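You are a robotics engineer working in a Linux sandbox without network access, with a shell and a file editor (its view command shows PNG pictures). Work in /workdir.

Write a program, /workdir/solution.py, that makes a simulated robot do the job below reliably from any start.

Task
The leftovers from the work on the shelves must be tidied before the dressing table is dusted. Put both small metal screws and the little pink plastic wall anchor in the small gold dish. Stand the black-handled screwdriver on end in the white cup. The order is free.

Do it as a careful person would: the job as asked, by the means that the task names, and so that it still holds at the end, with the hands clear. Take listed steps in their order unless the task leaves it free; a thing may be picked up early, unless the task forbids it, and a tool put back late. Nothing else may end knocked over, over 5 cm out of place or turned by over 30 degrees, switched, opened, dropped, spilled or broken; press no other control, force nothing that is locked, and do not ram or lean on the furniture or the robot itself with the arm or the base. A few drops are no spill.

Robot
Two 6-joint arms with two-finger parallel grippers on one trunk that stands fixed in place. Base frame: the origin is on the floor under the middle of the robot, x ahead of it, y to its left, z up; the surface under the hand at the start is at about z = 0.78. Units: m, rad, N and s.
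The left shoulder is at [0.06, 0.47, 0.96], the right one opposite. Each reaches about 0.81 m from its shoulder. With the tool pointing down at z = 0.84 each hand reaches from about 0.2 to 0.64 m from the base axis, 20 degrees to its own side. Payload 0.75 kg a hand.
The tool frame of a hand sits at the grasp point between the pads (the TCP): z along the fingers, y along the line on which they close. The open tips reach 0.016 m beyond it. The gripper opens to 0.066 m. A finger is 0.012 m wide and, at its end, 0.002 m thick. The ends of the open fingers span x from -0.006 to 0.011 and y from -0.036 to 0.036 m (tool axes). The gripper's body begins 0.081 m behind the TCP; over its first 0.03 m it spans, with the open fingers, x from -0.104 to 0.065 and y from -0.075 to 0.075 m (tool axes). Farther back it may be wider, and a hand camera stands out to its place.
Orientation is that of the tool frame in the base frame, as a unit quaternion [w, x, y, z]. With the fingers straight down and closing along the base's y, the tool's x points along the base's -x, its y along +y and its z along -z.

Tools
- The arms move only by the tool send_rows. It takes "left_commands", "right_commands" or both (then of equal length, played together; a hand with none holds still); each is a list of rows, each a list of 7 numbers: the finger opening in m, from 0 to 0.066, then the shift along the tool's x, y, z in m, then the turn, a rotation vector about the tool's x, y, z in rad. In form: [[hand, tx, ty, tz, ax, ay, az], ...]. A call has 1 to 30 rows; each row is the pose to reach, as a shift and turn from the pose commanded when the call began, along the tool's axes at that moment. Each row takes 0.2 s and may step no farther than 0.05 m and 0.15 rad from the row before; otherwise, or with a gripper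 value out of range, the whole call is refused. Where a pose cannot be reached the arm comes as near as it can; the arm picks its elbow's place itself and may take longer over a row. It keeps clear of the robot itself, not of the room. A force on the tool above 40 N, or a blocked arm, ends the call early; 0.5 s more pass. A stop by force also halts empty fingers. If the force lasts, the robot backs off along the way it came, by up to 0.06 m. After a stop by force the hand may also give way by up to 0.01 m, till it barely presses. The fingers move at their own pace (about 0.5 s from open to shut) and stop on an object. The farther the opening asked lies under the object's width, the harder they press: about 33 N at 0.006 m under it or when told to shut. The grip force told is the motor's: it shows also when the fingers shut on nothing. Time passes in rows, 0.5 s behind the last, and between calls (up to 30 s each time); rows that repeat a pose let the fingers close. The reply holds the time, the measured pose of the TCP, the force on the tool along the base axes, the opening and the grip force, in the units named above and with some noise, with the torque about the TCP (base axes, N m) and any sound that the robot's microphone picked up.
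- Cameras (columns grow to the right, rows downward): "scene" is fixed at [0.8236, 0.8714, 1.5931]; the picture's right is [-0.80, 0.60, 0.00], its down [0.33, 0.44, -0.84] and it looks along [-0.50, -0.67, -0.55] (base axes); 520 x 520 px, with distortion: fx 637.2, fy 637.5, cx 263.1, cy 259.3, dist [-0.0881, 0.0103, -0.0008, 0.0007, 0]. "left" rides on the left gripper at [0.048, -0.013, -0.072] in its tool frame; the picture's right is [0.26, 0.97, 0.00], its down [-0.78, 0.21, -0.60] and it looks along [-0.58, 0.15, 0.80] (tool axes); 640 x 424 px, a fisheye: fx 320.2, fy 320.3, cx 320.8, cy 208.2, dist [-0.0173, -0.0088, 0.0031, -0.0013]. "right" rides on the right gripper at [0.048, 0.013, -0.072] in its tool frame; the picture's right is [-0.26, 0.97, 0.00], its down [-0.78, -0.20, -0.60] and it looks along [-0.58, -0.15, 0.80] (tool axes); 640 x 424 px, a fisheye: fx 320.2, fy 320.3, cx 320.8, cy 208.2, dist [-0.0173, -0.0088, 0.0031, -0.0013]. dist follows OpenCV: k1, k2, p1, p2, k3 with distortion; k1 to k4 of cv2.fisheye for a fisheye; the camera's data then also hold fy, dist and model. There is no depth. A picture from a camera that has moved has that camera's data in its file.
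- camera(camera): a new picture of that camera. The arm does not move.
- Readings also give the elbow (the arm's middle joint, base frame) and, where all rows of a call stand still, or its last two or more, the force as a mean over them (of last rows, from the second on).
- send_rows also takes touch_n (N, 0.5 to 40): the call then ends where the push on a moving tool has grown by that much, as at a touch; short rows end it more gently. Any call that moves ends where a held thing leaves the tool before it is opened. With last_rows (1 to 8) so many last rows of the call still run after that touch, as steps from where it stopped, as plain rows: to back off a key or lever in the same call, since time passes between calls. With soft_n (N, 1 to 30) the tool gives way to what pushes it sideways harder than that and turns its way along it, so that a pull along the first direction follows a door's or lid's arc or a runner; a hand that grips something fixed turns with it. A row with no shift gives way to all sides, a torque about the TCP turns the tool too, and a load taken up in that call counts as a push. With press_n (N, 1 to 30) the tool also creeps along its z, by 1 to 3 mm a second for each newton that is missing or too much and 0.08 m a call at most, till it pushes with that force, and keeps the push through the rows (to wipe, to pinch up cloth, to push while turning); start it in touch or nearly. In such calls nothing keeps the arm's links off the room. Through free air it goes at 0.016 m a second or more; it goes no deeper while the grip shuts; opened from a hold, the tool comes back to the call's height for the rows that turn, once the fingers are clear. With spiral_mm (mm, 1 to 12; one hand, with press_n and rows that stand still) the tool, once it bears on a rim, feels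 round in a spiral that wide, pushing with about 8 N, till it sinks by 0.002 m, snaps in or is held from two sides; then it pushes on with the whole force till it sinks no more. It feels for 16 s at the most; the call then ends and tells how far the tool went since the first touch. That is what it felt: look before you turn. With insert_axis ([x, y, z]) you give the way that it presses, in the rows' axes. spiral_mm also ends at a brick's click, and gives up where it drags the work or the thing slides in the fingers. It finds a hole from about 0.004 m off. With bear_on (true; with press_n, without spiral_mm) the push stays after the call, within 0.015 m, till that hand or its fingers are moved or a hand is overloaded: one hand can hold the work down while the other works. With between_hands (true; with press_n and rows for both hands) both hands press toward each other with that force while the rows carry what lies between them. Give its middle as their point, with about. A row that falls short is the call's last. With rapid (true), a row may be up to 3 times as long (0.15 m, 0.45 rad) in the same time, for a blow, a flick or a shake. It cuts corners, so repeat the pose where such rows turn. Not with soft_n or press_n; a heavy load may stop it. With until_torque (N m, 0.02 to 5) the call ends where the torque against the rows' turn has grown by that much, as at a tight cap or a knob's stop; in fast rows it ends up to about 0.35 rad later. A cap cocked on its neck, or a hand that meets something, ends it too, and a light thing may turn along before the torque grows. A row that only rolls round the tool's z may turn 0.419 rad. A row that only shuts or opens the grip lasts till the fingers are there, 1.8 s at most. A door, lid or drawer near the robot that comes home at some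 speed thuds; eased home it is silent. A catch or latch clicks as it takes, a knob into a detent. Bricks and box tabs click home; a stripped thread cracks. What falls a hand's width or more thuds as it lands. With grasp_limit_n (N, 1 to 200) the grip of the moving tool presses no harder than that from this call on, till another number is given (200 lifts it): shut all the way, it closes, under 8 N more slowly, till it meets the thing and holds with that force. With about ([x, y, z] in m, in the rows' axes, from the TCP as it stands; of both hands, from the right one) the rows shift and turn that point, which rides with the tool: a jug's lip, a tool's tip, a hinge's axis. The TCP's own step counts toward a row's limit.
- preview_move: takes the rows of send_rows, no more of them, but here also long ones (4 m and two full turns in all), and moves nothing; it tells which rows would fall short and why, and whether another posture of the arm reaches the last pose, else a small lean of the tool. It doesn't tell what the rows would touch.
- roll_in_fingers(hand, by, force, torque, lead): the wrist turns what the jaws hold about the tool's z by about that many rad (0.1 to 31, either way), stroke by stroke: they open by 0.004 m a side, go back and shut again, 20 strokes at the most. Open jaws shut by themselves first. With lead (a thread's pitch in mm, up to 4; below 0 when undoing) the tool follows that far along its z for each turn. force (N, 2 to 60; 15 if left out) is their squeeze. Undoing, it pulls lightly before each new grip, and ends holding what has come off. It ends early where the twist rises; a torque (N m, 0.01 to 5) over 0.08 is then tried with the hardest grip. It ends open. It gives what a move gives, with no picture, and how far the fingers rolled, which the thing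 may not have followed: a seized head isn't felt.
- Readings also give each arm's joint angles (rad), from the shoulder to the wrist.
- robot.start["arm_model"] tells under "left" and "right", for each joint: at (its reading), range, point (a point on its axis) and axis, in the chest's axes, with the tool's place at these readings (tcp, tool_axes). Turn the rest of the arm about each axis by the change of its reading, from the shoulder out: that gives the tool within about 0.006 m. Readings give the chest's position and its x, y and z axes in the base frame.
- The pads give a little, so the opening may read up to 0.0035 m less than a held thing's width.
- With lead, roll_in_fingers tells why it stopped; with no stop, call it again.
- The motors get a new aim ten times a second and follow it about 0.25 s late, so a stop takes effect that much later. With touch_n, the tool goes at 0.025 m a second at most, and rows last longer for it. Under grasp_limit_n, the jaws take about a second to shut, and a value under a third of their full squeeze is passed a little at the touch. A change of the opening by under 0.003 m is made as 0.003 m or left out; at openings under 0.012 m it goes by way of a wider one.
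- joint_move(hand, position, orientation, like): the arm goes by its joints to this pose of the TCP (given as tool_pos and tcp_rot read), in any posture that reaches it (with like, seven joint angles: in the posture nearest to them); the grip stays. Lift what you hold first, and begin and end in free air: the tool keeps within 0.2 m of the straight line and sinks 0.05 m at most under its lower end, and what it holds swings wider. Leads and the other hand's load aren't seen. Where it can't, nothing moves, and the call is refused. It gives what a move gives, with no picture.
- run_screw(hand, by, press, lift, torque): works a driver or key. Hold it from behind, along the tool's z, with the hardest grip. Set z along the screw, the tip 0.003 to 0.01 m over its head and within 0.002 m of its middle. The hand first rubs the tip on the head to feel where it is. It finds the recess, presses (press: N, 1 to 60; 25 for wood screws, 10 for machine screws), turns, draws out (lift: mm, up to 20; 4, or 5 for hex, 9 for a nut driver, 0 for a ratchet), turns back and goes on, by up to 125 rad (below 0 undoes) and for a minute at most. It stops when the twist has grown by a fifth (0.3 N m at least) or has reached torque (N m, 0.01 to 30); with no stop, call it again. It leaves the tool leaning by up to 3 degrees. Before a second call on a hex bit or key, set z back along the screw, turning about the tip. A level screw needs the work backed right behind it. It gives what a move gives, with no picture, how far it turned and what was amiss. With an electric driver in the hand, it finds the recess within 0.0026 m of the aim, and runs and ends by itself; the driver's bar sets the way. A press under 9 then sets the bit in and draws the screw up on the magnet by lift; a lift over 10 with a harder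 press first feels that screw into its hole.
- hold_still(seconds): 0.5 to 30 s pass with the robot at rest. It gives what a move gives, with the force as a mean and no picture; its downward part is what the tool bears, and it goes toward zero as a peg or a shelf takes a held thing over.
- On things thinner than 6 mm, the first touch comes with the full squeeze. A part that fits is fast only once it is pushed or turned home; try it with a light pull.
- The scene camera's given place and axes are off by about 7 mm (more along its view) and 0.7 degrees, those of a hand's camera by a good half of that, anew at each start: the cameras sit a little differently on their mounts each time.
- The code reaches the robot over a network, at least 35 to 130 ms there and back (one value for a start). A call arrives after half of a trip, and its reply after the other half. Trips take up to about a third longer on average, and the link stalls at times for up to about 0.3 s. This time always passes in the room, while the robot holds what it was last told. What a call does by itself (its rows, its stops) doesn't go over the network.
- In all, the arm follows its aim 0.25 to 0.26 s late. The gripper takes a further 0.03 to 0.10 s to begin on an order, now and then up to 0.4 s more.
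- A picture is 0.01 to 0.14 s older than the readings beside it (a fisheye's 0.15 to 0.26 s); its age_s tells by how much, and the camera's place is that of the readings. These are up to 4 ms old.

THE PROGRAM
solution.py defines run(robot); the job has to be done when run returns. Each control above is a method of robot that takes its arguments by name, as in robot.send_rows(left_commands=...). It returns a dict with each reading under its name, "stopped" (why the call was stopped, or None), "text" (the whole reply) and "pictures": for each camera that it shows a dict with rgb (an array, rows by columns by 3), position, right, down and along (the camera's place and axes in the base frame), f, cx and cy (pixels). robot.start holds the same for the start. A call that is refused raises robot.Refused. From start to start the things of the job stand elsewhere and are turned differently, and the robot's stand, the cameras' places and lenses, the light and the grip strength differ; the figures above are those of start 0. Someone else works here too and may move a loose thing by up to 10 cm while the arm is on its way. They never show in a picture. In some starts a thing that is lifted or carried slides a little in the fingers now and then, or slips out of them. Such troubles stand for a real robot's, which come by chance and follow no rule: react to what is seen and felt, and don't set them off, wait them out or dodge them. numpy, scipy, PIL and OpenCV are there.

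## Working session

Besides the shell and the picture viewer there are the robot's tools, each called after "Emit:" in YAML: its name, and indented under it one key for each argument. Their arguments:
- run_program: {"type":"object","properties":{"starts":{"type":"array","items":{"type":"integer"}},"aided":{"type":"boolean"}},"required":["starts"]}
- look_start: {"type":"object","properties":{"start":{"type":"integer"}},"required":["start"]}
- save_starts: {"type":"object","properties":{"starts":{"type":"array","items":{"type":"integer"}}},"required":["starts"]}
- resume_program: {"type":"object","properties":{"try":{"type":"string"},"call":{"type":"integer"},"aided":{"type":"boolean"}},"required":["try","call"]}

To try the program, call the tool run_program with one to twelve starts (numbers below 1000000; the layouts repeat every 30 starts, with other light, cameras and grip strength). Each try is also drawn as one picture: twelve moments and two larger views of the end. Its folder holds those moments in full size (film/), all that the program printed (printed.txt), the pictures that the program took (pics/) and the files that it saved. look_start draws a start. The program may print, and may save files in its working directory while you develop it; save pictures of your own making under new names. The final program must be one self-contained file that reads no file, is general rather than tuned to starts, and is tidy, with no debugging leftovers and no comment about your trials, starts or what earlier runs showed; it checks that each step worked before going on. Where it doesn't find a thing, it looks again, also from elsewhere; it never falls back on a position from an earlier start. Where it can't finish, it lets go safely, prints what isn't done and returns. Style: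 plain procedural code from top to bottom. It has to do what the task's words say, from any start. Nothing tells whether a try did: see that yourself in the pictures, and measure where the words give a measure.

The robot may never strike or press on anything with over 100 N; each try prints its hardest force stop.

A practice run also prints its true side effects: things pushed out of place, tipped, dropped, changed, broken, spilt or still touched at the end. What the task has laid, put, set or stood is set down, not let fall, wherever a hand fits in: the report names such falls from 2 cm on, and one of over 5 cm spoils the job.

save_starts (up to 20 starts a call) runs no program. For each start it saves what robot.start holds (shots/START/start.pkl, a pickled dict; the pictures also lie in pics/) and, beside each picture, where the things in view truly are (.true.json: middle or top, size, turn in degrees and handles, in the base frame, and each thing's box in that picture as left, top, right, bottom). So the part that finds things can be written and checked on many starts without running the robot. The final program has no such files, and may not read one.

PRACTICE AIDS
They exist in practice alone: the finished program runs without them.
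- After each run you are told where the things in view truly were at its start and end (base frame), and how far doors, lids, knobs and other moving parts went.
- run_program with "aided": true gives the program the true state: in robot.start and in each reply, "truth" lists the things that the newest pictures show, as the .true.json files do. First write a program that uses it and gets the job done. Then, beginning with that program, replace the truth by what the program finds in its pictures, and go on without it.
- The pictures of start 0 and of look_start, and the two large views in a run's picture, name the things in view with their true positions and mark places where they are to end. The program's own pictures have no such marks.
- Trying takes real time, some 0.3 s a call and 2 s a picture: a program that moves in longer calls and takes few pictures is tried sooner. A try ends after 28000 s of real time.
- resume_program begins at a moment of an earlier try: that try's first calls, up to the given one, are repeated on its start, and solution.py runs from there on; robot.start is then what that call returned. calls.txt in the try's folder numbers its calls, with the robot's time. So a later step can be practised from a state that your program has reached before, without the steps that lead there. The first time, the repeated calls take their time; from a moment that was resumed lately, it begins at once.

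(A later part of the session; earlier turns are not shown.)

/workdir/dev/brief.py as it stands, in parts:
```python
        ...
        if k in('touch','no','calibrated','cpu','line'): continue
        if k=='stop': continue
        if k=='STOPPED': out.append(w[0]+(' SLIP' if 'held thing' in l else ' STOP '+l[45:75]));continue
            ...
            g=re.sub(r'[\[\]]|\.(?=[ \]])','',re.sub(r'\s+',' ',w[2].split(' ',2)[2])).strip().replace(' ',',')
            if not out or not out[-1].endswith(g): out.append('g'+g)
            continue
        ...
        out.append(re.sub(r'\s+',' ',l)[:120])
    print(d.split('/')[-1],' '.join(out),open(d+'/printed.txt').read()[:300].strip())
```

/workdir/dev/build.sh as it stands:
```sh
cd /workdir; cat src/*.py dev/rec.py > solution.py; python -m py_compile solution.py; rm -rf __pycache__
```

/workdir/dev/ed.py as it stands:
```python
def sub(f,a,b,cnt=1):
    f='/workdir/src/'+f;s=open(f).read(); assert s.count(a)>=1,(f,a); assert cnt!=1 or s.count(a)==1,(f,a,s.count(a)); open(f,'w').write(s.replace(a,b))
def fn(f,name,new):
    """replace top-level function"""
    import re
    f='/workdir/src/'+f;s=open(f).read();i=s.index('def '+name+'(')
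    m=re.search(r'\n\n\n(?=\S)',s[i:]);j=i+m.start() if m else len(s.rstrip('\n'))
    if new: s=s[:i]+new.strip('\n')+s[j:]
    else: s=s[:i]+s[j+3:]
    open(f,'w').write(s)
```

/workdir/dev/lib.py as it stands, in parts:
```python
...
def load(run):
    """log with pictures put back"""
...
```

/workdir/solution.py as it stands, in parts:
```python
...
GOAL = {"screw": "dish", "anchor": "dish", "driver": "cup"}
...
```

Emit:
run_program:
  starts: [86,88,89,90,91]
  aided: true

```text
start 86: the program crashed; ended at 171 s after 125 calls; force stops 0; side effects: none; picture: runs/014_start86/film.png
truly, at the start (base frame, m): wood screw middle [0.336, 0.016, 0.784], turned 96.0 degrees; gilt dish middle [0.384, 0.224, 0.792], turned 28.0 degrees; wood screw middle [0.423, 0.083, 0.784], turned 91.0 degrees; wall anchor middle [0.288, 0.089, 0.783], turned 103.0 degrees; screwdriver middle [0.285, -0.134, 0.79], turned 179.0 degrees; brush cup middle [0.443, -0.372, 0.833], turned 13.0 degrees; polish cap middle [0.53, -0.08, 0.821], turned 90.0 degrees; lipstick cap middle [0.54, 0.08, 0.83], turned 90.0 degrees; nail polish middle [0.53, -0.08, 0.805], turned 90.0 degrees; lipstick middle [0.54, 0.08, 0.814], turned 90.0 degrees; makeup brush middle [0.59, -0.17, 0.796], turned -180.0 degrees; lipstick cap middle [0.59, 0.0, 0.83], turned 90.0 degrees; makeup brush middle [0.59, -0.23, 0.796], turned 176.0 degrees; polish cap middle [0.62, -0.1, 0.821], turned 110.0 degrees; middle table drawer middle [0.419, -0.101, 0.671], slid to 0.0 (shut 0.0, open 0.33); lipstick middle [0.59, 0.0, 0.814], turned 90.0 degrees
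truly, at the end (base frame, m): wood screw middle [0.368, 0.156, 0.784], turned -87.0 degrees; gilt dish middle [0.384, 0.223, 0.792], turned 27.0 degrees; wood screw middle [0.396, 0.22, 0.788], turned 75.0 degrees; wall anchor middle [0.288, 0.089, 0.783], turned 103.0 degrees; screwdriver middle [0.285, -0.134, 0.79], turned 179.0 degrees; brush cup middle [0.443, -0.372, 0.833], turned 13.0 degrees; lipstick cap middle [0.54, 0.08, 0.83], turned 90.0 degrees; lipstick middle [0.54, 0.08, 0.814], turned 90.0 degrees; microfiber cloth middle [0.625, 0.29, 0.791], its own corners [[0.693, 0.182, 0.783], [0.713, 0.414, 0.784], [0.533, 0.401, 0.783], [0.554, 0.164, 0.785]], 69% lying open; lipstick cap middle [0.65, 0.11, 0.83], turned 90.0 degrees; lipstick cap middle [0.59, 0.0, 0.83], turned 90.0 degrees; lipstick middle [0.65, 0.11, 0.814], turned 90.0 degrees; lipstick middle [0.59, 0.0, 0.814], turned 90.0 degrees; polish cap middle [0.53, -0.08, 0.821], turned 90.0 degrees; nail polish middle [0.53, -0.08, 0.805], turned 90.0 degrees; middle table drawer middle [0.419, -0.101, 0.671], slid to 0.0 (shut 0.0, open 0.33)
truly, parts that move: middle table drawer slides from 0 (shut) to 330 (open) mm: 0 at the start, 0 to 0 on the way, 0 at the end; left table drawer slides from 0 (shut) to 330 (open) mm: 0 at the start, 0 to 0 on the way, 0 at the end; soap pump slides from 0 (shut) to 13 (open) mm: -0 at the start, -0 to -0 on the way, -0 at the end
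Traceback (most recent call last):
  File "solution.py", line 1699, in run
    _run(_Rec(robot))
    ~~~~^^^^^^^^^^^^^
  File "solution.py", line 1655, in run
    if make_room(world):
       ~~~~~~~~~^^^^^^^
  File "solution.py", line 1566, in make_room
    if thing["kind"] not in GOAL or vessel["kind"] in GOAL or "driver" in vessel["contents"]:
                                                              ^^^^^^^^^^^^^^^^^^^^^^^^^^^^^^
ValueError: The truth value of an array with more than one element is ambiguous. Use a.any() or a.all()

start 88: the program crashed; ended at 200 s after 141 calls; force stops 0; side effects: none; picture: runs/014_start88/film.png
truly, at the start (base frame, m): wood screw middle [0.339, 0.153, 0.784], turned 149.0 degrees; gilt dish middle [0.343, 0.278, 0.792], turned -176.0 degrees; wood screw middle [0.518, 0.172, 0.784], turned 25.0 degrees; wall anchor middle [0.392, -0.043, 0.783], turned -10.0 degrees; screwdriver middle [0.493, -0.055, 0.79], turned -79.0 degrees; brush cup middle [0.435, -0.228, 0.833], turned 64.0 degrees; lipstick cap middle [0.59, 0.13, 0.83], turned 90.0 degrees; lipstick middle [0.59, 0.13, 0.814], turned 90.0 degrees; polish cap middle [0.58, -0.03, 0.821], turned 90.0 degrees; nail polish middle [0.58, -0.03, 0.805], turned 90.0 degrees; lipstick cap middle [0.64, 0.05, 0.83], turned 90.0 degrees; lipstick middle [0.64, 0.05, 0.814], turned 90.0 degrees; makeup brush middle [0.64, -0.12, 0.796], turned -180.0 degrees; makeup brush middle [0.64, -0.18, 0.796], turned 176.0 degrees; middle table drawer middle [0.469, -0.051, 0.671], slid to 0.0 (shut 0.0, open 0.33)
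truly, at the end (base frame, m): wood screw middle [0.32, 0.293, 0.788], turned 180.0 degrees; gilt dish middle [0.321, 0.303, 0.792], turned -179.0 degrees; wood screw middle [0.381, 0.247, 0.784], turned 59.0 degrees; wall anchor middle [0.392, -0.043, 0.783], turned -10.0 degrees; screwdriver middle [0.493, -0.055, 0.79], turned -79.0 degrees; brush cup middle [0.435, -0.228, 0.833], turned 64.0 degrees; lipstick cap middle [0.59, 0.13, 0.83], turned 90.0 degrees; lipstick middle [0.59, 0.13, 0.814], turned 90.0 degrees; microfiber cloth middle [0.675, 0.34, 0.791], its own corners [[0.743, 0.232, 0.783], [0.763, 0.464, 0.784], [0.583, 0.451, 0.783], [0.604, 0.214, 0.785]], 69% lying open; lipstick cap middle [0.7, 0.16, 0.83], turned 90.0 degrees; lipstick middle [0.7, 0.16, 0.814], turned 90.0 degrees; lipstick cap middle [0.64, 0.05, 0.83], turned 90.0 degrees; lipstick middle [0.64, 0.05, 0.814], turned 90.0 degrees; polish cap middle [0.58, -0.03, 0.821], turned 90.0 degrees; nail polish middle [0.58, -0.03, 0.805], turned 90.0 degrees
truly, parts that move: middle table drawer slides from 0 (shut) to 330 (open) mm: 0 at the start, 0 to 0 on the way, 0 at the end; left table drawer slides from 0 (shut) to 330 (open) mm: 0 at the start, 0 to 0 on the way, 0 at the end; powder compact lid turns from 0 (shut) to 115 (open) degrees: -0 at the start, -0 to -0 on the way, -0 at the end
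Traceback (most recent call last):
  File "solution.py", line 1699, in run
    _run(_Rec(robot))
    ~~~~^^^^^^^^^^^^^
  File "solution.py", line 1655, in run
    if make_room(world):
       ~~~~~~~~~^^^^^^^
  File "solution.py", line 1566, in make_room
    if thing["kind"] not in GOAL or vessel["kind"] in GOAL or "driver" in vessel["contents"]:
                                                              ^^^^^^^^^^^^^^^^^^^^^^^^^^^^^^
ValueError: The truth value of an array with more than one element is ambiguous. Use a.any() or a.all()

start 89: the program crashed; ended at 204 s after 137 calls; force stops 0; side effects: none; picture: runs/014_start89/film.png
truly, at the start (base frame, m): wood screw middle [0.371, 0.004, 0.784], turned 52.0 degrees; gilt dish middle [0.359, 0.301, 0.792], turned 130.0 degrees; wood screw middle [0.507, 0.069, 0.784], turned -95.0 degrees; wall anchor middle [0.406, 0.048, 0.783], turned -3.0 degrees; screwdriver middle [0.463, -0.053, 0.79], turned 80.0 degrees; brush cup middle [0.375, -0.271, 0.833], turned -112.0 degrees; polish cap middle [0.58, -0.03, 0.821], turned 90.0 degrees; lipstick cap middle [0.59, 0.13, 0.83], turned 90.0 degrees; nail polish middle [0.58, -0.03, 0.805], turned 90.0 degrees; makeup brush middle [0.64, -0.18, 0.796], turned 176.0 degrees; makeup brush middle [0.64, -0.12, 0.796], turned -180.0 degrees; lipstick middle [0.59, 0.13, 0.814], turned 90.0 degrees; polish cap middle [0.67, -0.05, 0.821], turned 110.0 degrees; lipstick cap middle [0.64, 0.05, 0.83], turned 90.0 degrees; middle table drawer middle [0.469, -0.051, 0.671], slid to 0.0 (shut 0.0, open 0.33)
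truly, at the end (base frame, m): wood screw middle [0.347, 0.319, 0.787], turned 49.0 degrees; gilt dish middle [0.341, 0.323, 0.792], turned 131.0 degrees; wood screw middle [0.383, 0.258, 0.783], turned -131.0 degrees; wall anchor middle [0.406, 0.048, 0.783], turned -3.0 degrees; screwdriver middle [0.463, -0.053, 0.79], turned 80.0 degrees; brush cup middle [0.375, -0.271, 0.833], turned -112.0 degrees; lipstick cap middle [0.59, 0.13, 0.83], turned 90.0 degrees; lipstick middle [0.59, 0.13, 0.814], turned 90.0 degrees; microfiber cloth middle [0.675, 0.34, 0.791], its own corners [[0.743, 0.231, 0.783], [0.763, 0.464, 0.784], [0.583, 0.451, 0.783], [0.604, 0.213, 0.785]], 69% lying open; lipstick cap middle [0.7, 0.16, 0.83], turned 90.0 degrees; lipstick middle [0.7, 0.16, 0.814], turned 90.0 degrees; lipstick cap middle [0.64, 0.05, 0.83], turned 90.0 degrees; lipstick middle [0.64, 0.05, 0.814], turned 90.0 degrees; polish cap middle [0.58, -0.03, 0.821], turned 90.0 degrees; nail polish middle [0.58, -0.03, 0.805], turned 90.0 degrees
truly, parts that move: middle table drawer slides from 0 (shut) to 330 (open) mm: 0 at the start, 0 to 0 on the way, 0 at the end; soap pump slides from 0 (shut) to 13 (open) mm: -0 at the start, -0 to -0 on the way, -0 at the end
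Traceback (most recent call last):
  File "solution.py", line 1699, in run
    _run(_Rec(robot))
    ~~~~^^^^^^^^^^^^^
  File "solution.py", line 1655, in run
    if make_room(world):
       ~~~~~~~~~^^^^^^^
  File "solution.py", line 1566, in make_room
    if thing["kind"] not in GOAL or vessel["kind"] in GOAL or "driver" in vessel["contents"]:
                                                              ^^^^^^^^^^^^^^^^^^^^^^^^^^^^^^
ValueError: The truth value of an array with more than one element is ambiguous. Use a.any() or a.all()

start 90: the program crashed; ended at 244 s after 165 calls; force stops 0; side effects: none; picture: runs/014_start90/film.png
truly, at the start (base frame, m): wood screw middle [0.289, 0.293, 0.784], turned 154.0 degrees; gilt dish middle [0.382, 0.289, 0.792], turned -149.0 degrees; wood screw middle [0.432, 0.055, 0.784], turned -138.0 degrees; wall anchor middle [0.33, 0.002, 0.783], turned -33.0 degrees; screwdriver middle [0.278, 0.06, 0.79], turned -179.0 degrees; brush cup middle [0.329, -0.09, 0.833], turned 143.0 degrees; polish cap middle [0.53, 0.02, 0.821], turned 90.0 degrees; lipstick cap middle [0.54, 0.18, 0.83], turned 90.0 degrees; nail polish middle [0.53, 0.02, 0.805], turned 90.0 degrees; lipstick middle [0.54, 0.18, 0.814], turned 90.0 degrees; makeup brush middle [0.59, -0.07, 0.796], turned -180.0 degrees; makeup brush middle [0.59, -0.13, 0.796], turned 176.0 degrees; polish cap middle [0.62, 0.0, 0.821], turned 110.0 degrees; lipstick cap middle [0.59, 0.1, 0.83], turned 90.0 degrees; microfiber cloth middle [0.625, 0.39, 0.791], its own corners [[0.693, 0.281, 0.783], [0.713, 0.514, 0.784], [0.533, 0.501, 0.783], [0.554, 0.263, 0.785]], 69% lying open; lipstick cap middle [0.65, 0.21, 0.83], turned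 90.0 degrees
truly, at the end (base frame, m): wood screw middle [0.372, 0.311, 0.788], turned 150.0 degrees; gilt dish middle [0.377, 0.319, 0.792], turned -157.0 degrees; wood screw middle [0.403, 0.257, 0.782], turned -158.0 degrees; wall anchor middle [0.33, 0.002, 0.783], turned -33.0 degrees; screwdriver middle [0.278, 0.06, 0.79], turned -179.0 degrees; brush cup middle [0.329, -0.09, 0.833], turned 143.0 degrees; lipstick cap middle [0.54, 0.18, 0.83], turned 90.0 degrees; lipstick middle [0.54, 0.18, 0.814], turned 90.0 degrees; microfiber cloth middle [0.625, 0.39, 0.791], its own corners [[0.693, 0.281, 0.783], [0.713, 0.514, 0.784], [0.533, 0.501, 0.783], [0.554, 0.263, 0.785]], 69% lying open; lipstick cap middle [0.65, 0.21, 0.83], turned 90.0 degrees; lipstick cap middle [0.59, 0.1, 0.83], turned 90.0 degrees; lipstick middle [0.65, 0.21, 0.814], turned 90.0 degrees; lipstick middle [0.59, 0.1, 0.814], turned 90.0 degrees; polish cap middle [0.53, 0.02, 0.821], turned 90.0 degrees; nail polish middle [0.53, 0.02, 0.805], turned 90.0 degrees; lid middle [0.74, 0.2, 0.828], turned -90.0 degrees
truly, parts that move: middle table drawer slides from 0 (shut) to 330 (open) mm: 0 at the start, 0 to 0 on the way, 0 at the end; glass cleaner trigger turns from 0 (shut) to 20 (open) degrees: -0 at the start, -0 to -0 on the way, -0 at the end; soap pump slides from 0 (shut) to 13 (open) mm: -0 at the start, -0 to -0 on the way, -0 at the end; powder compact lid turns from 0 (shut) to 115 (open) degrees: -0 at the start, -0 to -0 on the way, -0 at the end
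Traceback (most recent call last):
  File "solution.py", line 1699, in run
    _run(_Rec(robot))
    ~~~~^^^^^^^^^^^^^
  File "solution.py", line 1655, in run
    if make_room(world):
       ~~~~~~~~~^^^^^^^
  File "solution.py", line 1566, in make_room
    if thing["kind"] not in GOAL or vessel["kind"] in GOAL or "driver" in vessel["contents"]:
                                                              ^^^^^^^^^^^^^^^^^^^^^^^^^^^^^^
ValueError: The truth value of an array with more than one element is ambiguous. Use a.any() or a.all()

start 91: the program crashed; ended at 203 s after 136 calls; force stops 0; side effects: none; picture: runs/014_start91/film.png
truly, at the start (base frame, m): wood screw middle [0.325, 0.031, 0.784], turned -31.0 degrees; gilt dish middle [0.342, 0.324, 0.792], turned -106.0 degrees; wood screw middle [0.522, 0.084, 0.784], turned -64.0 degrees; wall anchor middle [0.418, 0.06, 0.783], turned 94.0 degrees; screwdriver middle [0.39, -0.054, 0.79], turned 150.0 degrees; brush cup middle [0.431, -0.176, 0.833], turned 63.0 degrees; lipstick cap middle [0.59, 0.13, 0.83], turned 90.0 degrees; polish cap middle [0.58, -0.03, 0.821], turned 90.0 degrees; lipstick middle [0.59, 0.13, 0.814], turned 90.0 degrees; nail polish middle [0.58, -0.03, 0.805], turned 90.0 degrees; lipstick cap middle [0.64, 0.05, 0.83], turned 90.0 degrees; makeup brush middle [0.64, -0.12, 0.796], turned -180.0 degrees; middle table drawer middle [0.469, -0.051, 0.671], slid to 0.0 (shut 0.0, open 0.33); makeup brush middle [0.64, -0.18, 0.796], turned 176.0 degrees; lipstick middle [0.64, 0.05, 0.814], turned 90.0 degrees
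truly, at the end (base frame, m): wood screw middle [0.335, 0.342, 0.787], turned 46.0 degrees; gilt dish middle [0.329, 0.349, 0.792], turned -105.0 degrees; wood screw middle [0.366, 0.286, 0.784], turned -133.0 degrees; wall anchor middle [0.418, 0.06, 0.783], turned 94.0 degrees; screwdriver middle [0.39, -0.054, 0.79], turned 150.0 degrees; brush cup middle [0.431, -0.176, 0.833], turned 63.0 degrees; lipstick cap middle [0.59, 0.13, 0.83], turned 90.0 degrees; lipstick middle [0.59, 0.13, 0.814], turned 90.0 degrees; microfiber cloth middle [0.675, 0.34, 0.791], its own corners [[0.743, 0.231, 0.783], [0.763, 0.464, 0.784], [0.583, 0.451, 0.783], [0.604, 0.213, 0.785]], 69% lying open; lipstick cap middle [0.7, 0.16, 0.83], turned 90.0 degrees; lipstick cap middle [0.64, 0.05, 0.83], turned 90.0 degrees; lipstick middle [0.64, 0.05, 0.814], turned 90.0 degrees
truly, parts that move: middle table drawer slides from 0 (shut) to 330 (open) mm: 0 at the start, 0 to 0 on the way, 0 at the end; left table drawer slides from 0 (shut) to 330 (open) mm: 0 at the start, 0 to 0 on the way, 0 at the end; soap pump slides from 0 (shut) to 13 (open) mm: -0 at the start, -0 to -0 on the way, -0 at the end
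Traceback (most recent call last):
  File "solution.py", line 1699, in run
    _run(_Rec(robot))
    ~~~~^^^^^^^^^^^^^
  File "solution.py", line 1655, in run
    if make_room(world):
       ~~~~~~~~~^^^^^^^
  File "solution.py", line 1566, in make_room
    if thing["kind"] not in GOAL or vessel["kind"] in GOAL or "driver" in vessel["contents"]:
                                                              ^^^^^^^^^^^^^^^^^^^^^^^^^^^^^^
ValueError: The truth value of an array with more than one element is ambiguous. Use a.any() or a.all()
```

```bash
cd /workdir && python dev/brief.py 014 | cut -c1-420
```

```text
014_start86 50 stock d7 c3 d5 s9 s8 a8 
  50 SCREW LEFT g0,0,0,0.0 w0.0026 76 FORCED drop True dropF 84 MOVED screw T [-4.9, -24.8] g0,-8,0,0.0 
  84 SCREW LEFT g0,0,0,0.0 w0.0026 r0.47/0.49/3 D127/0 125 Traceback (most recent call last): File "solution.py", line 1699, in run _run(_Rec(robot)) ~~~~^^^^^^^^^^^^^ File "solution.py", line 1655, in run if make_room(world): ~~~~~~~~~^^^^^^^ File "solution.py", line 1566, in make_room if thing["kind"] not in GOAL or vessel["kind"] in GOAL or "driver" in vessel["contents"]: ^^^^^^^^^^^^^^^^^^^^^^^^^^^^^^ ValueError:
  File "<frozen runpy>", line 203, in _run_module_as_main
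  File "<frozen runpy>", line 88, in _run_code
  File "solution.py", line 1699, in run
    _run
014_start88 50 stock d8 c6 d9 s8 s4 a8 
  50 SCREW LEFT g0,0,0,0.0 w0.0024 81 FORCED drop True dropF 89 MOVED screw T [3.3, -6.3] 89 push left dish [135. 0.] 0.034 92 push left dish [135. 0.] 0.034 104 pushed [-21.2007 24.0088 0. ] 
  107 SCREW LEFT g0,0,0,0.0 w0.0024 r0.43/0.46/1 D125/0 141 Traceback (most recent call last): File "solution.py", line 1699, in run _run(_Rec(robot)) ~~~~^^^^^^^^^^^^^ File "solution.py", line 1655, in run if make_room(world): ~~~~~~~~~^^^^^^^ File "solution.py", line 1566, in make_room if thing["kind"] not in GOAL or vessel["kind"] in GOAL or "driver" in vessel["contents"]: ^^^^^^^^^^^^^^^^^^^^^^^^^^^^^^ ValueError
  File "<frozen runpy>", line 203, in _run_module_as_main
  File "<frozen runpy>", line 88, in _run_code
  File "solution.py", line 1699, in run
    _run
014_start89 50 stock d8 c5 d5 s11 s7 a7 
  50 SCREW LEFT g180,-8,0,0.0 w0.0025 75 FORCED drop True dropF 83 push left dish [135. 12.] 0.035 86 push left dish [135. 12.] 0.035 99 pushed [-18.7382 21.3961 0. ] g180,8,0,0.0 
  102 SCREW LEFT g0,0,0,0.0 w0.0025 r0.44/0.44/1 D148/13 137 Traceback (most recent call last): File "solution.py", line 1699, in run _run(_Rec(robot)) ~~~~^^^^^^^^^^^^^ File "solution.py", line 1655, in run if make_room(world): ~~~~~~~~~^^^^^^^ File "solution.py", line 1566, in make_room if thing["kind"] not in GOAL or vessel["kind"] in GOAL or "driver" in vessel["contents"]: ^^^^^^^^^^^^^^^^^^^^^^^^^^^^^^ ValueErro
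  File "<frozen runpy>", line 203, in _run_module_as_main
  File "<frozen runpy>", line 88, in _run_code
  File "solution.py", line 1699, in run
    _run
014_start90 50 stock d9 c5 d6 s8 s4 a8 g0,-8,0,0.0 g0,24,0,0.0 
  50 SCREW LEFT g0,0,0,0.0 w0.0025 71 FORCED drop True dropF 79 unseen screw 82 unseen screw 85 unseen screw D0/0 D0/0 g0,-8,0,0.0 g-10,16,0,0.0 91 push left dish [105. 0.] 0.0349 93 push left dish [105. 0.] 0.0349 105 MOVED screw F [11.2, 9.1] 105 pushed [-6.5605 31.1519 0. ] g0,-8,0,0.0 g0,24,0,0.0 g0,-16,-5,0.0 
  108 SCREW LEFT g0,-8,0,0.0 w0.0 g0,-8,0,0.0 g0,24,0,0.0 g0,-16,-5,0.0 
  124 SCREW LEFT g0,-8,0,0.0 129 unseen screw 133 MOVED screw T [-32.3, -48.4] g0,-8,0,0.0 w0.0025 r0.40/0.40/2 D150/18 165 Traceback (most recent call last): File "solution.py", line 1699, in run _run(_Rec(robot)) ~~~~^^^^^^^^^^^^^ File "solution.py", line 1655, in run if make_room(world): ~~~~~~~~~^^^^^^^ File "solution.py", line 1566, in make_room if thing["kind"] not in GOAL or vessel["kind"] in GOAL or "driver" 
  File "<frozen runpy>", line 203, in _run_module_as_main
  File "<frozen runpy>", line 88, in _run_code
  File "solution.py", line 1699, in run
    _run
014_start91 50 stock d6 c4 d6 s11 s8 a7 g0,-25,-5,-0.004 
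  50 SCREW LEFT g0,16,0,0.0 w0.0024 72 FORCED drop True dropF 80 unseen screw 83 unseen screw 86 unseen screw D0/0 D0/0 g0,-25,-5,-0.004 92 push left dish [120. 12.] 0.0349 94 push left dish [120. 12.] 0.0349 105 pushed [-12.7091 26.1757 0. ] g0,-25,-5,-0.004 g0,24,0,0.0 
  108 SCREW LEFT g0,0,0,0.0 w0.0024 r0.42/0.42/1 D147/0 136 Traceback (most recent call last): File "solution.py", line 1699, in run _run(_Rec(robot)) ~~~~^^^^^^^^^^^^^ File "solution.py", line 1655, in run if make_room(world): ~~~~~~~~~^^^^^^^ File "solution.py", line 1566, in make_room if thing["kind"] not in GOAL or vessel["kind"] in GOAL or "driver" in vessel["contents"]: ^^^^^^^^^^^^^^^^^^^^^^^^^^^^^^ ValueError
  File "<frozen runpy>", line 203, in _run_module_as_main
  File "<frozen runpy>", line 88, in _run_code
  File "solution.py", line 1699, in run
    _run
```

```bash
cd /workdir && python - <<'E'
exec(open('dev/ed.py').read())
sub('70_job.py','''        if thing["kind"] not in GOAL or vessel["kind"] in GOAL or "driver" in vessel["contents"]:
''','''        if (thing["kind"] not in GOAL or vessel["kind"] in GOAL
                or vessel["kind"] == "cup" and vessel["contents"]):
''')
E
sed -n '/^# forced drops/,$p' solution.py > dev/force_drop.py; sh dev/build.sh; cat dev/force_drop.py >> solution.py; sed -i "s/open(d+'\/printed.txt').read()\[:300\].strip()/open(d+'\/printed.txt').read().strip()[-150:]/; s/        if k=='stop': continue/        if k in('stop','push'): continue\n        if k=='Traceback': break/" dev/brief.py; sed -i "s/            if not out or not out\[-1\].endswith(g): out.append('g'+g)/            while out and out[-1][0]=='g': out.pop()\n            out.append('g'+g)/" dev/brief.py
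```

```text
(no output)
```

Emit:
run_program:
  starts: [88,90,91]
  aided: true

```text
start 88: the program ran to its end; ended at 651 s after 479 calls; force stops 0; side effects: none; picture: runs/015_start88/film.png
truly, at the start (base frame, m): wood screw middle [0.339, 0.153, 0.784], turned 149.0 degrees; gilt dish middle [0.343, 0.278, 0.792], turned -176.0 degrees; wood screw middle [0.518, 0.172, 0.784], turned 25.0 degrees; wall anchor middle [0.392, -0.043, 0.783], turned -10.0 degrees; screwdriver middle [0.493, -0.055, 0.79], turned -79.0 degrees; brush cup middle [0.435, -0.228, 0.833], turned 64.0 degrees; lipstick cap middle [0.59, 0.13, 0.83], turned 90.0 degrees; lipstick middle [0.59, 0.13, 0.814], turned 90.0 degrees; polish cap middle [0.58, -0.03, 0.821], turned 90.0 degrees; nail polish middle [0.58, -0.03, 0.805], turned 90.0 degrees; lipstick cap middle [0.64, 0.05, 0.83], turned 90.0 degrees; lipstick middle [0.64, 0.05, 0.814], turned 90.0 degrees; makeup brush middle [0.64, -0.12, 0.796], turned -180.0 degrees; makeup brush middle [0.64, -0.18, 0.796], turned 176.0 degrees; middle table drawer middle [0.469, -0.051, 0.671], slid to 0.0 (shut 0.0, open 0.33)
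truly, at the end (base frame, m): wood screw middle [0.321, 0.288, 0.788], turned -179.0 degrees; gilt dish middle [0.321, 0.301, 0.792], turned -178.0 degrees; wood screw middle [0.323, 0.302, 0.786], turned 5.0 degrees; wall anchor middle [0.319, 0.313, 0.787], turned -165.0 degrees; screwdriver middle [0.001, -0.189, 0.056], turned 34.0 degrees; brush cup middle [0.435, -0.228, 0.833], turned 64.0 degrees; bead bracelet middle [0.332, 0.803, 0.99], turned 90.0 degrees; bead bracelet middle [0.332, 0.817, 0.99], turned 90.0 degrees
truly, parts that move: middle table drawer slides from 0 (shut) to 330 (open) mm: 0 at the start, 0 to 0 on the way, 0 at the end; left table drawer slides from 0 (shut) to 330 (open) mm: 0 at the start, 0 to 0 on the way, 0 at the end; powder compact lid turns from 0 (shut) to 115 (open) degrees: -0 at the start, -0 to -0 on the way, -0 at the end
Not done: 1 x driver not seen in the cup.

start 90: the program ran to its end; ended at 543 s after 380 calls; force stops 0; side effects: none; picture: runs/015_start90/film.png
truly, at the start (base frame, m): wood screw middle [0.289, 0.293, 0.784], turned 154.0 degrees; gilt dish middle [0.382, 0.289, 0.792], turned -149.0 degrees; wood screw middle [0.432, 0.055, 0.784], turned -138.0 degrees; wall anchor middle [0.33, 0.002, 0.783], turned -33.0 degrees; screwdriver middle [0.278, 0.06, 0.79], turned -179.0 degrees; brush cup middle [0.329, -0.09, 0.833], turned 143.0 degrees; polish cap middle [0.53, 0.02, 0.821], turned 90.0 degrees; lipstick cap middle [0.54, 0.18, 0.83], turned 90.0 degrees; nail polish middle [0.53, 0.02, 0.805], turned 90.0 degrees; lipstick middle [0.54, 0.18, 0.814], turned 90.0 degrees; makeup brush middle [0.59, -0.07, 0.796], turned -180.0 degrees; makeup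 brush middle [0.59, -0.13, 0.796], turned 176.0 degrees; polish cap middle [0.62, 0.0, 0.821], turned 110.0 degrees; lipstick cap middle [0.59, 0.1, 0.83], turned 90.0 degrees; microfiber cloth middle [0.625, 0.39, 0.791], its own corners [[0.693, 0.281, 0.783], [0.713, 0.514, 0.784], [0.533, 0.501, 0.783], [0.554, 0.263, 0.785]], 69% lying open; lipstick cap middle [0.65, 0.21, 0.83], turned 90.0 degrees
truly, at the end (base frame, m): wood screw middle [0.381, 0.331, 0.788], turned 165.0 degrees; gilt dish middle [0.377, 0.32, 0.792], turned -156.0 degrees; wood screw middle [0.378, 0.321, 0.787], turned -28.0 degrees; wall anchor middle [0.366, 0.309, 0.787], turned 136.0 degrees; screwdriver middle [0.333, -0.1, 0.862], turned 123.0 degrees; brush cup middle [0.329, -0.09, 0.833], turned 143.0 degrees
truly, parts that move: middle table drawer slides from 0 (shut) to 330 (open) mm: 0 at the start, 0 to 0 on the way, 0 at the end; glass cleaner trigger turns from 0 (shut) to 20 (open) degrees: -0 at the start, -0 to -0 on the way, -0 at the end; soap pump slides from 0 (shut) to 13 (open) mm: -0 at the start, -0 to -0 on the way, -0 at the end; powder compact lid turns from 0 (shut) to 115 (open) degrees: -0 at the start, -0 to -0 on the way, -0 at the end

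start 91: the program ran to its end; ended at 476 s after 351 calls; force stops 0; side effects: none; picture: runs/015_start91/film.png
truly, at the start (base frame, m): wood screw middle [0.325, 0.031, 0.784], turned -31.0 degrees; gilt dish middle [0.342, 0.324, 0.792], turned -106.0 degrees; wood screw middle [0.522, 0.084, 0.784], turned -64.0 degrees; wall anchor middle [0.418, 0.06, 0.783], turned 94.0 degrees; screwdriver middle [0.39, -0.054, 0.79], turned 150.0 degrees; brush cup middle [0.431, -0.176, 0.833], turned 63.0 degrees; lipstick cap middle [0.59, 0.13, 0.83], turned 90.0 degrees; polish cap middle [0.58, -0.03, 0.821], turned 90.0 degrees; lipstick middle [0.59, 0.13, 0.814], turned 90.0 degrees; nail polish middle [0.58, -0.03, 0.805], turned 90.0 degrees; lipstick cap middle [0.64, 0.05, 0.83], turned 90.0 degrees; makeup brush middle [0.64, -0.12, 0.796], turned -180.0 degrees; middle table drawer middle [0.469, -0.051, 0.671], slid to 0.0 (shut 0.0, open 0.33); makeup brush middle [0.64, -0.18, 0.796], turned 176.0 degrees; lipstick middle [0.64, 0.05, 0.814], turned 90.0 degrees
truly, at the end (base frame, m): wood screw middle [0.33, 0.334, 0.788], turned 46.0 degrees; gilt dish middle [0.321, 0.343, 0.792], turned -98.0 degrees; wood screw middle [0.322, 0.345, 0.786], turned 50.0 degrees; wall anchor middle [0.309, 0.35, 0.787], turned 58.0 degrees; screwdriver middle [0.43, -0.166, 0.861], turned -82.0 degrees; brush cup middle [0.431, -0.176, 0.833], turned 63.0 degrees
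truly, parts that move: middle table drawer slides from 0 (shut) to 330 (open) mm: 0 at the start, 0 to 0 on the way, 0 at the end; left table drawer slides from 0 (shut) to 330 (open) mm: 0 at the start, 0 to 0 on the way, 0 at the end; powder compact lid turns from 0 (shut) to 115 (open) degrees: -0 at the start, -0 to -0 on the way, -0 at the end
```

```bash
cd /workdir && python dev/brief.py 015 | cut -c1-330
```

```text
015_start88 50 stock d8 c6 d9 s8 s4 a8 
  50 SCREW LEFT g0,0,0,0.0 w0.0024 79 FORCED drop True dropF 87 MOVED screw T [11.3, -22.9] 103 pushed [-21.4319 22.3687 0. ] 
  106 SCREW LEFT g0,0,0,0.0 w0.0024 r0.46/0.47/1 D129/0 
  146 ANCHOR LEFT g0,16,0,0.0 w0.0058 r0.42/0.47/2 D237/148 
  187 SCREW LEFT g0,0,0,0.0 w0.0024 211 FORCED drop True dropF 219 MOVED screw T [21.3, -12.1] 
  219 DRIVER RIGHT g0,-10,-9,-0.012 w0.0228 h1.00/0.20 255 FORCED drop 0.3099 dropF 262 unseen driver 266 unseen driver 269 unseen driver C0 C0 
  275 SCREW LEFT g0,-32,0,0.005 w0.0024 r0.61/0.61/2 D333/161 360 stock d8 c6 C0 C0 416 stock d8 c6 C0 C0 472 stock d8 c6 C0 C0 Not done: 1 x driver not seen in the cup.
015_start90 50 stock d8 c6 d6 s8 s4 a8 
  50 SCREW LEFT g0,0,0,0.0 w0.0025 74 FORCED drop True dropF 82 MOVED screw T [10.2, 2.4] g0,24,0,0.0 95 pushed [-6.6064 30.8979 0. ] 
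  98 SCREW LEFT g0,-8,0,0.0 w0.0025 r0.29/0.29/1 D155/11 
  133 ANCHOR LEFT g-10,16,0,0.0 w0.0058 r0.33/0.38/2 D256/149 
  169 SCREW LEFT g0,0,0,0.0 w0.0025 186 FORCED drop True dropF 194 MOVED screw T [31.0, -38.5] 
  194 DRIVER RIGHT g0,-5,5,-0.012 w0.023 h1.00/0.14 217 route right 0.33 -0.0042 [0.0018 0.035 ] 220 FORCED drop 0.8217 dropF 227 unseen driver 230 unseen driver 234 unseen driver C0 C0 
  240 SCREW LEFT g0,0,0,0.0 w0.0025 r0.35/0.35/1 D301/185 322 stock d8 c6 d4 
  322 DRIVER RIGHT g0,35,0,-0.012 w0.023 h0.97/0.38 r0.29/0.29/1 h1.00/0.14 in-3.4 C639 
015_start91 50 stock d6 c4 d6 s11 s8 a7 
  50 SCREW LEFT g180,-8,0,0.0 57 unseen screw 61 MOVED screw T [13.5, 99.4] g180,-8,0,0.0 w0.0024 84 FORCED drop True dropF 92 unseen screw g0,-25,-5,-0.004 110 pushed [-20.4255 21.1219 0. ] 
  113 SCREW LEFT g0,0,0,0.0 w0.0024 r0.43/0.43/1 D149/0 
  151 ANCHOR LEFT g180,0,0,0.0 w0.0057 r0.46/0.46/1 D212/180 
  185 SCREW LEFT g180,-8,-5,0.0 w0.0024 202 FORCED drop True dropF 210 MOVED screw T [10.7, -5.8] 
  210 DRIVER RIGHT g0,-20,-5,-0.004 w0.0227 h1.00/0.18 237 FORCED drop 0.5284 dropF 244 MOVED driver T [-27.1, 42.1] 
  244 DRIVER RIGHT g0,20,0,-0.012 w0.0227 h1.00/0.16 r0.42/0.42/0 h1.00/0.10 in-4.1 C629 
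  292 SCREW LEFT g200,40,-5,0.005 w0.0024 309 FORCED drop True dropF 317 MOVED screw T [39.2, -37.0] 
  317 SCREW LEFT g180,0,0,0.0 w0.0024 r0.46/0.46/1 D358/180 
```

```bash
cd /workdir && for r in 88 90 91; do grep -h "FORCED drop 0\|^[0-9]* stop\|cup plan\|dropped" runs/015_start$r/notes.txt | awk '$1>190' | grep -B3 -A1 "FORCED" | cut -c1-150; done; python - <<'E'
exec(open('/workdir/dev/lib.py').read())
for run,a,b in (('015_start88',240,270),('015_start90',205,330),('015_start91',228,246)):
    L=load(run);last=None
    for i in range(a,b):
        for t in L[i][2].get('truth',[]):
            if t['name']=='screwdriver':
                s=(np.round(np.array(t['centre'])*1000).astype(int).tolist(),t.get('turn_deg',t.get('turn')))
                if s!=last: print(run,i,s,np.round(np.array(L[i][2].get('right_tool_pos',[0]))*1000));last=s
E
```

```text
213 dropped or laid False [0.3515 0.2725 0.8489]
251 cup plan [280.  20.] [0.1674 0.5738 1.8349 1.4906 1.4459 0.7606]
251 stop [ 0.42 -0.02  0.83] 0.0 0.0808 0.0808
255 FORCED drop 0.3099
257 dropped or laid False [ 0.4019 -0.0835  0.985 ]
217 cup plan [270.  20.] [0.6604 0.3975 2.108  1.9998 1.0121 0.5776]
220 FORCED drop 0.8217
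222 dropped or laid False [ 0.3086 -0.0115  1.0307]
204 dropped or laid False [0.3607 0.3198 0.8522]
233 cup plan [280.  20.] [0.2934 0.6973 1.7974 1.6718 1.4961 0.6087]
233 stop [ 0.45 -0.06  0.83] 20.0 0.2208 0.2203
237 FORCED drop 0.5284
239 dropped or laid False [ 0.3639 -0.0994  0.9508]
015_start88 240 ([493, -55, 790], None) [487.  -8. 806.]
015_start88 248 ([490, -56, 791], None) [480.  -9. 798.]
015_start88 251 ([484, -64, 794], None) [474. -17. 802.]
015_start88 252 ([482, -66, 825], None) [472. -19. 832.]
015_start88 253 ([433, -71, 826], None) [423. -24. 833.]
015_start88 254 ([420, -83, 984], None) [410. -36. 991.]
015_start88 255 ([414, -127, 962], None) [403. -84. 987.]
015_start88 256 ([201, -91, 293], None) [401. -85. 988.]
015_start88 257 ([1, -189, 56], None) [401. -85. 988.]
015_start90 205 ([278, 60, 790], None) [330.  53. 797.]
015_start90 214 ([278, 57, 791], None) [333.  48. 795.]
015_start90 217 ([268, 50, 793], None) [324.  42. 797.]
015_start90 218 ([267, 48, 825], None) [322.  40. 829.]
015_start90 219 ([327, 51, 968], None) [285.  17. 966.]
015_start90 220 ([342, -16, 990], None) [ 306.  -12. 1032.]
015_start90 221 ([267, 220, 790], None) [ 306.  -13. 1034.]
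015_start91 228 ([390, -54, 790], None) [427. -74. 798.]
015_start91 233 ([388, -57, 811], None) [425. -77. 818.]
015_start91 234 ([388, -57, 823], None) [425. -77. 830.]
015_start91 235 ([408, -49, 829], None) [449. -56. 837.]
015_start91 236 ([399, -60, 957], None) [441. -66. 964.]
015_start91 237 ([395, -66, 958], None) [365. -96. 950.]
015_start91 238 ([378, -61, 790], None) [365. -96. 952.]
```

View /workdir/runs/015_start88/film.png

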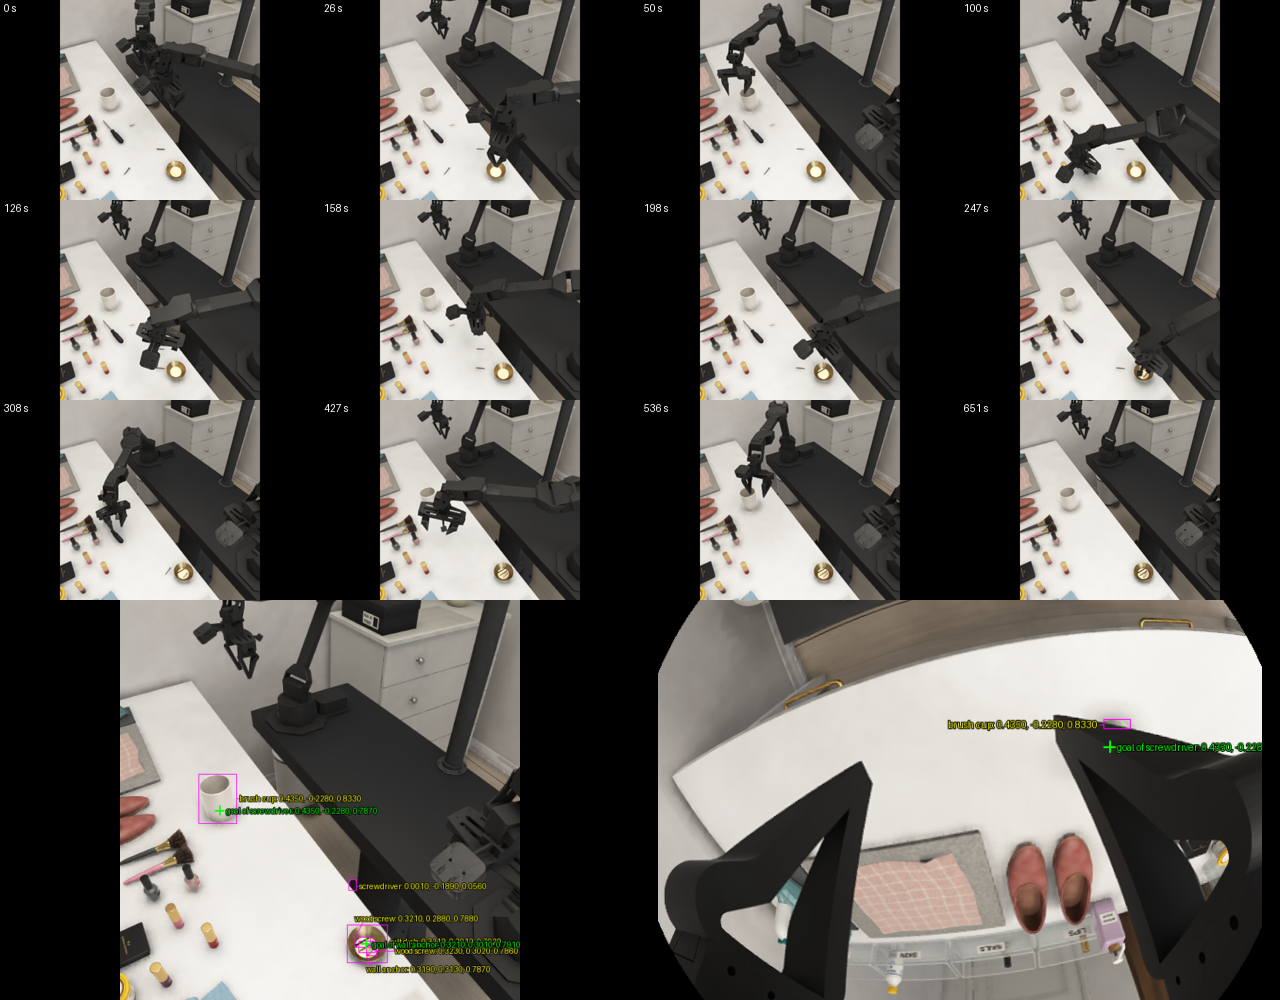

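```bash
cd /workdir && python - <<'E'
exec(open('/workdir/dev/lib.py').read())
for run in sorted(os.listdir('runs')):
    if run[:3] not in('007','008','009','010','011','012'): continue
    L=[e for e in pickle.load(open(f'runs/{run}/log.pkl','rb')) if e[0]!='note']
    for i,(n,kw,r) in enumerate(L):
        if 'held thing' in str(r.get('stopped')) and 'right hand' in r['stopped']:
            def drv(j): return [np.array(t['centre']) for t in L[j][2].get('truth',[]) if t['name']=='screwdriver']
            b=[d for j in range(i-3,i) for d in drv(j)];a=[d for j in range(i,i+12) for d in drv(j)]
            print(run,i,'tool',np.array(r['right_tool_pos'])*1000,'before',b[-1]*1000 if b else None,'after',a[-1]*1000 if a else None)
E
```

```text
010_start66 257 tool [350.9 -94.  924.5] before [ 400. -109.  818.] after [ 403. -120.  790.]
010_start66 341 tool [ 337.8 -164.9  963.4] before [ 354. -226.  819.] after [ 360. -233.  790.]
010_start67 238 tool [372.3 -75.8 885.2] before [443.  79. 816.] after [438. -21. 790.]
011_start80 189 tool [337.6 -36.7 819.8] before [287. -51. 798.] after [287. -47. 790.]
```

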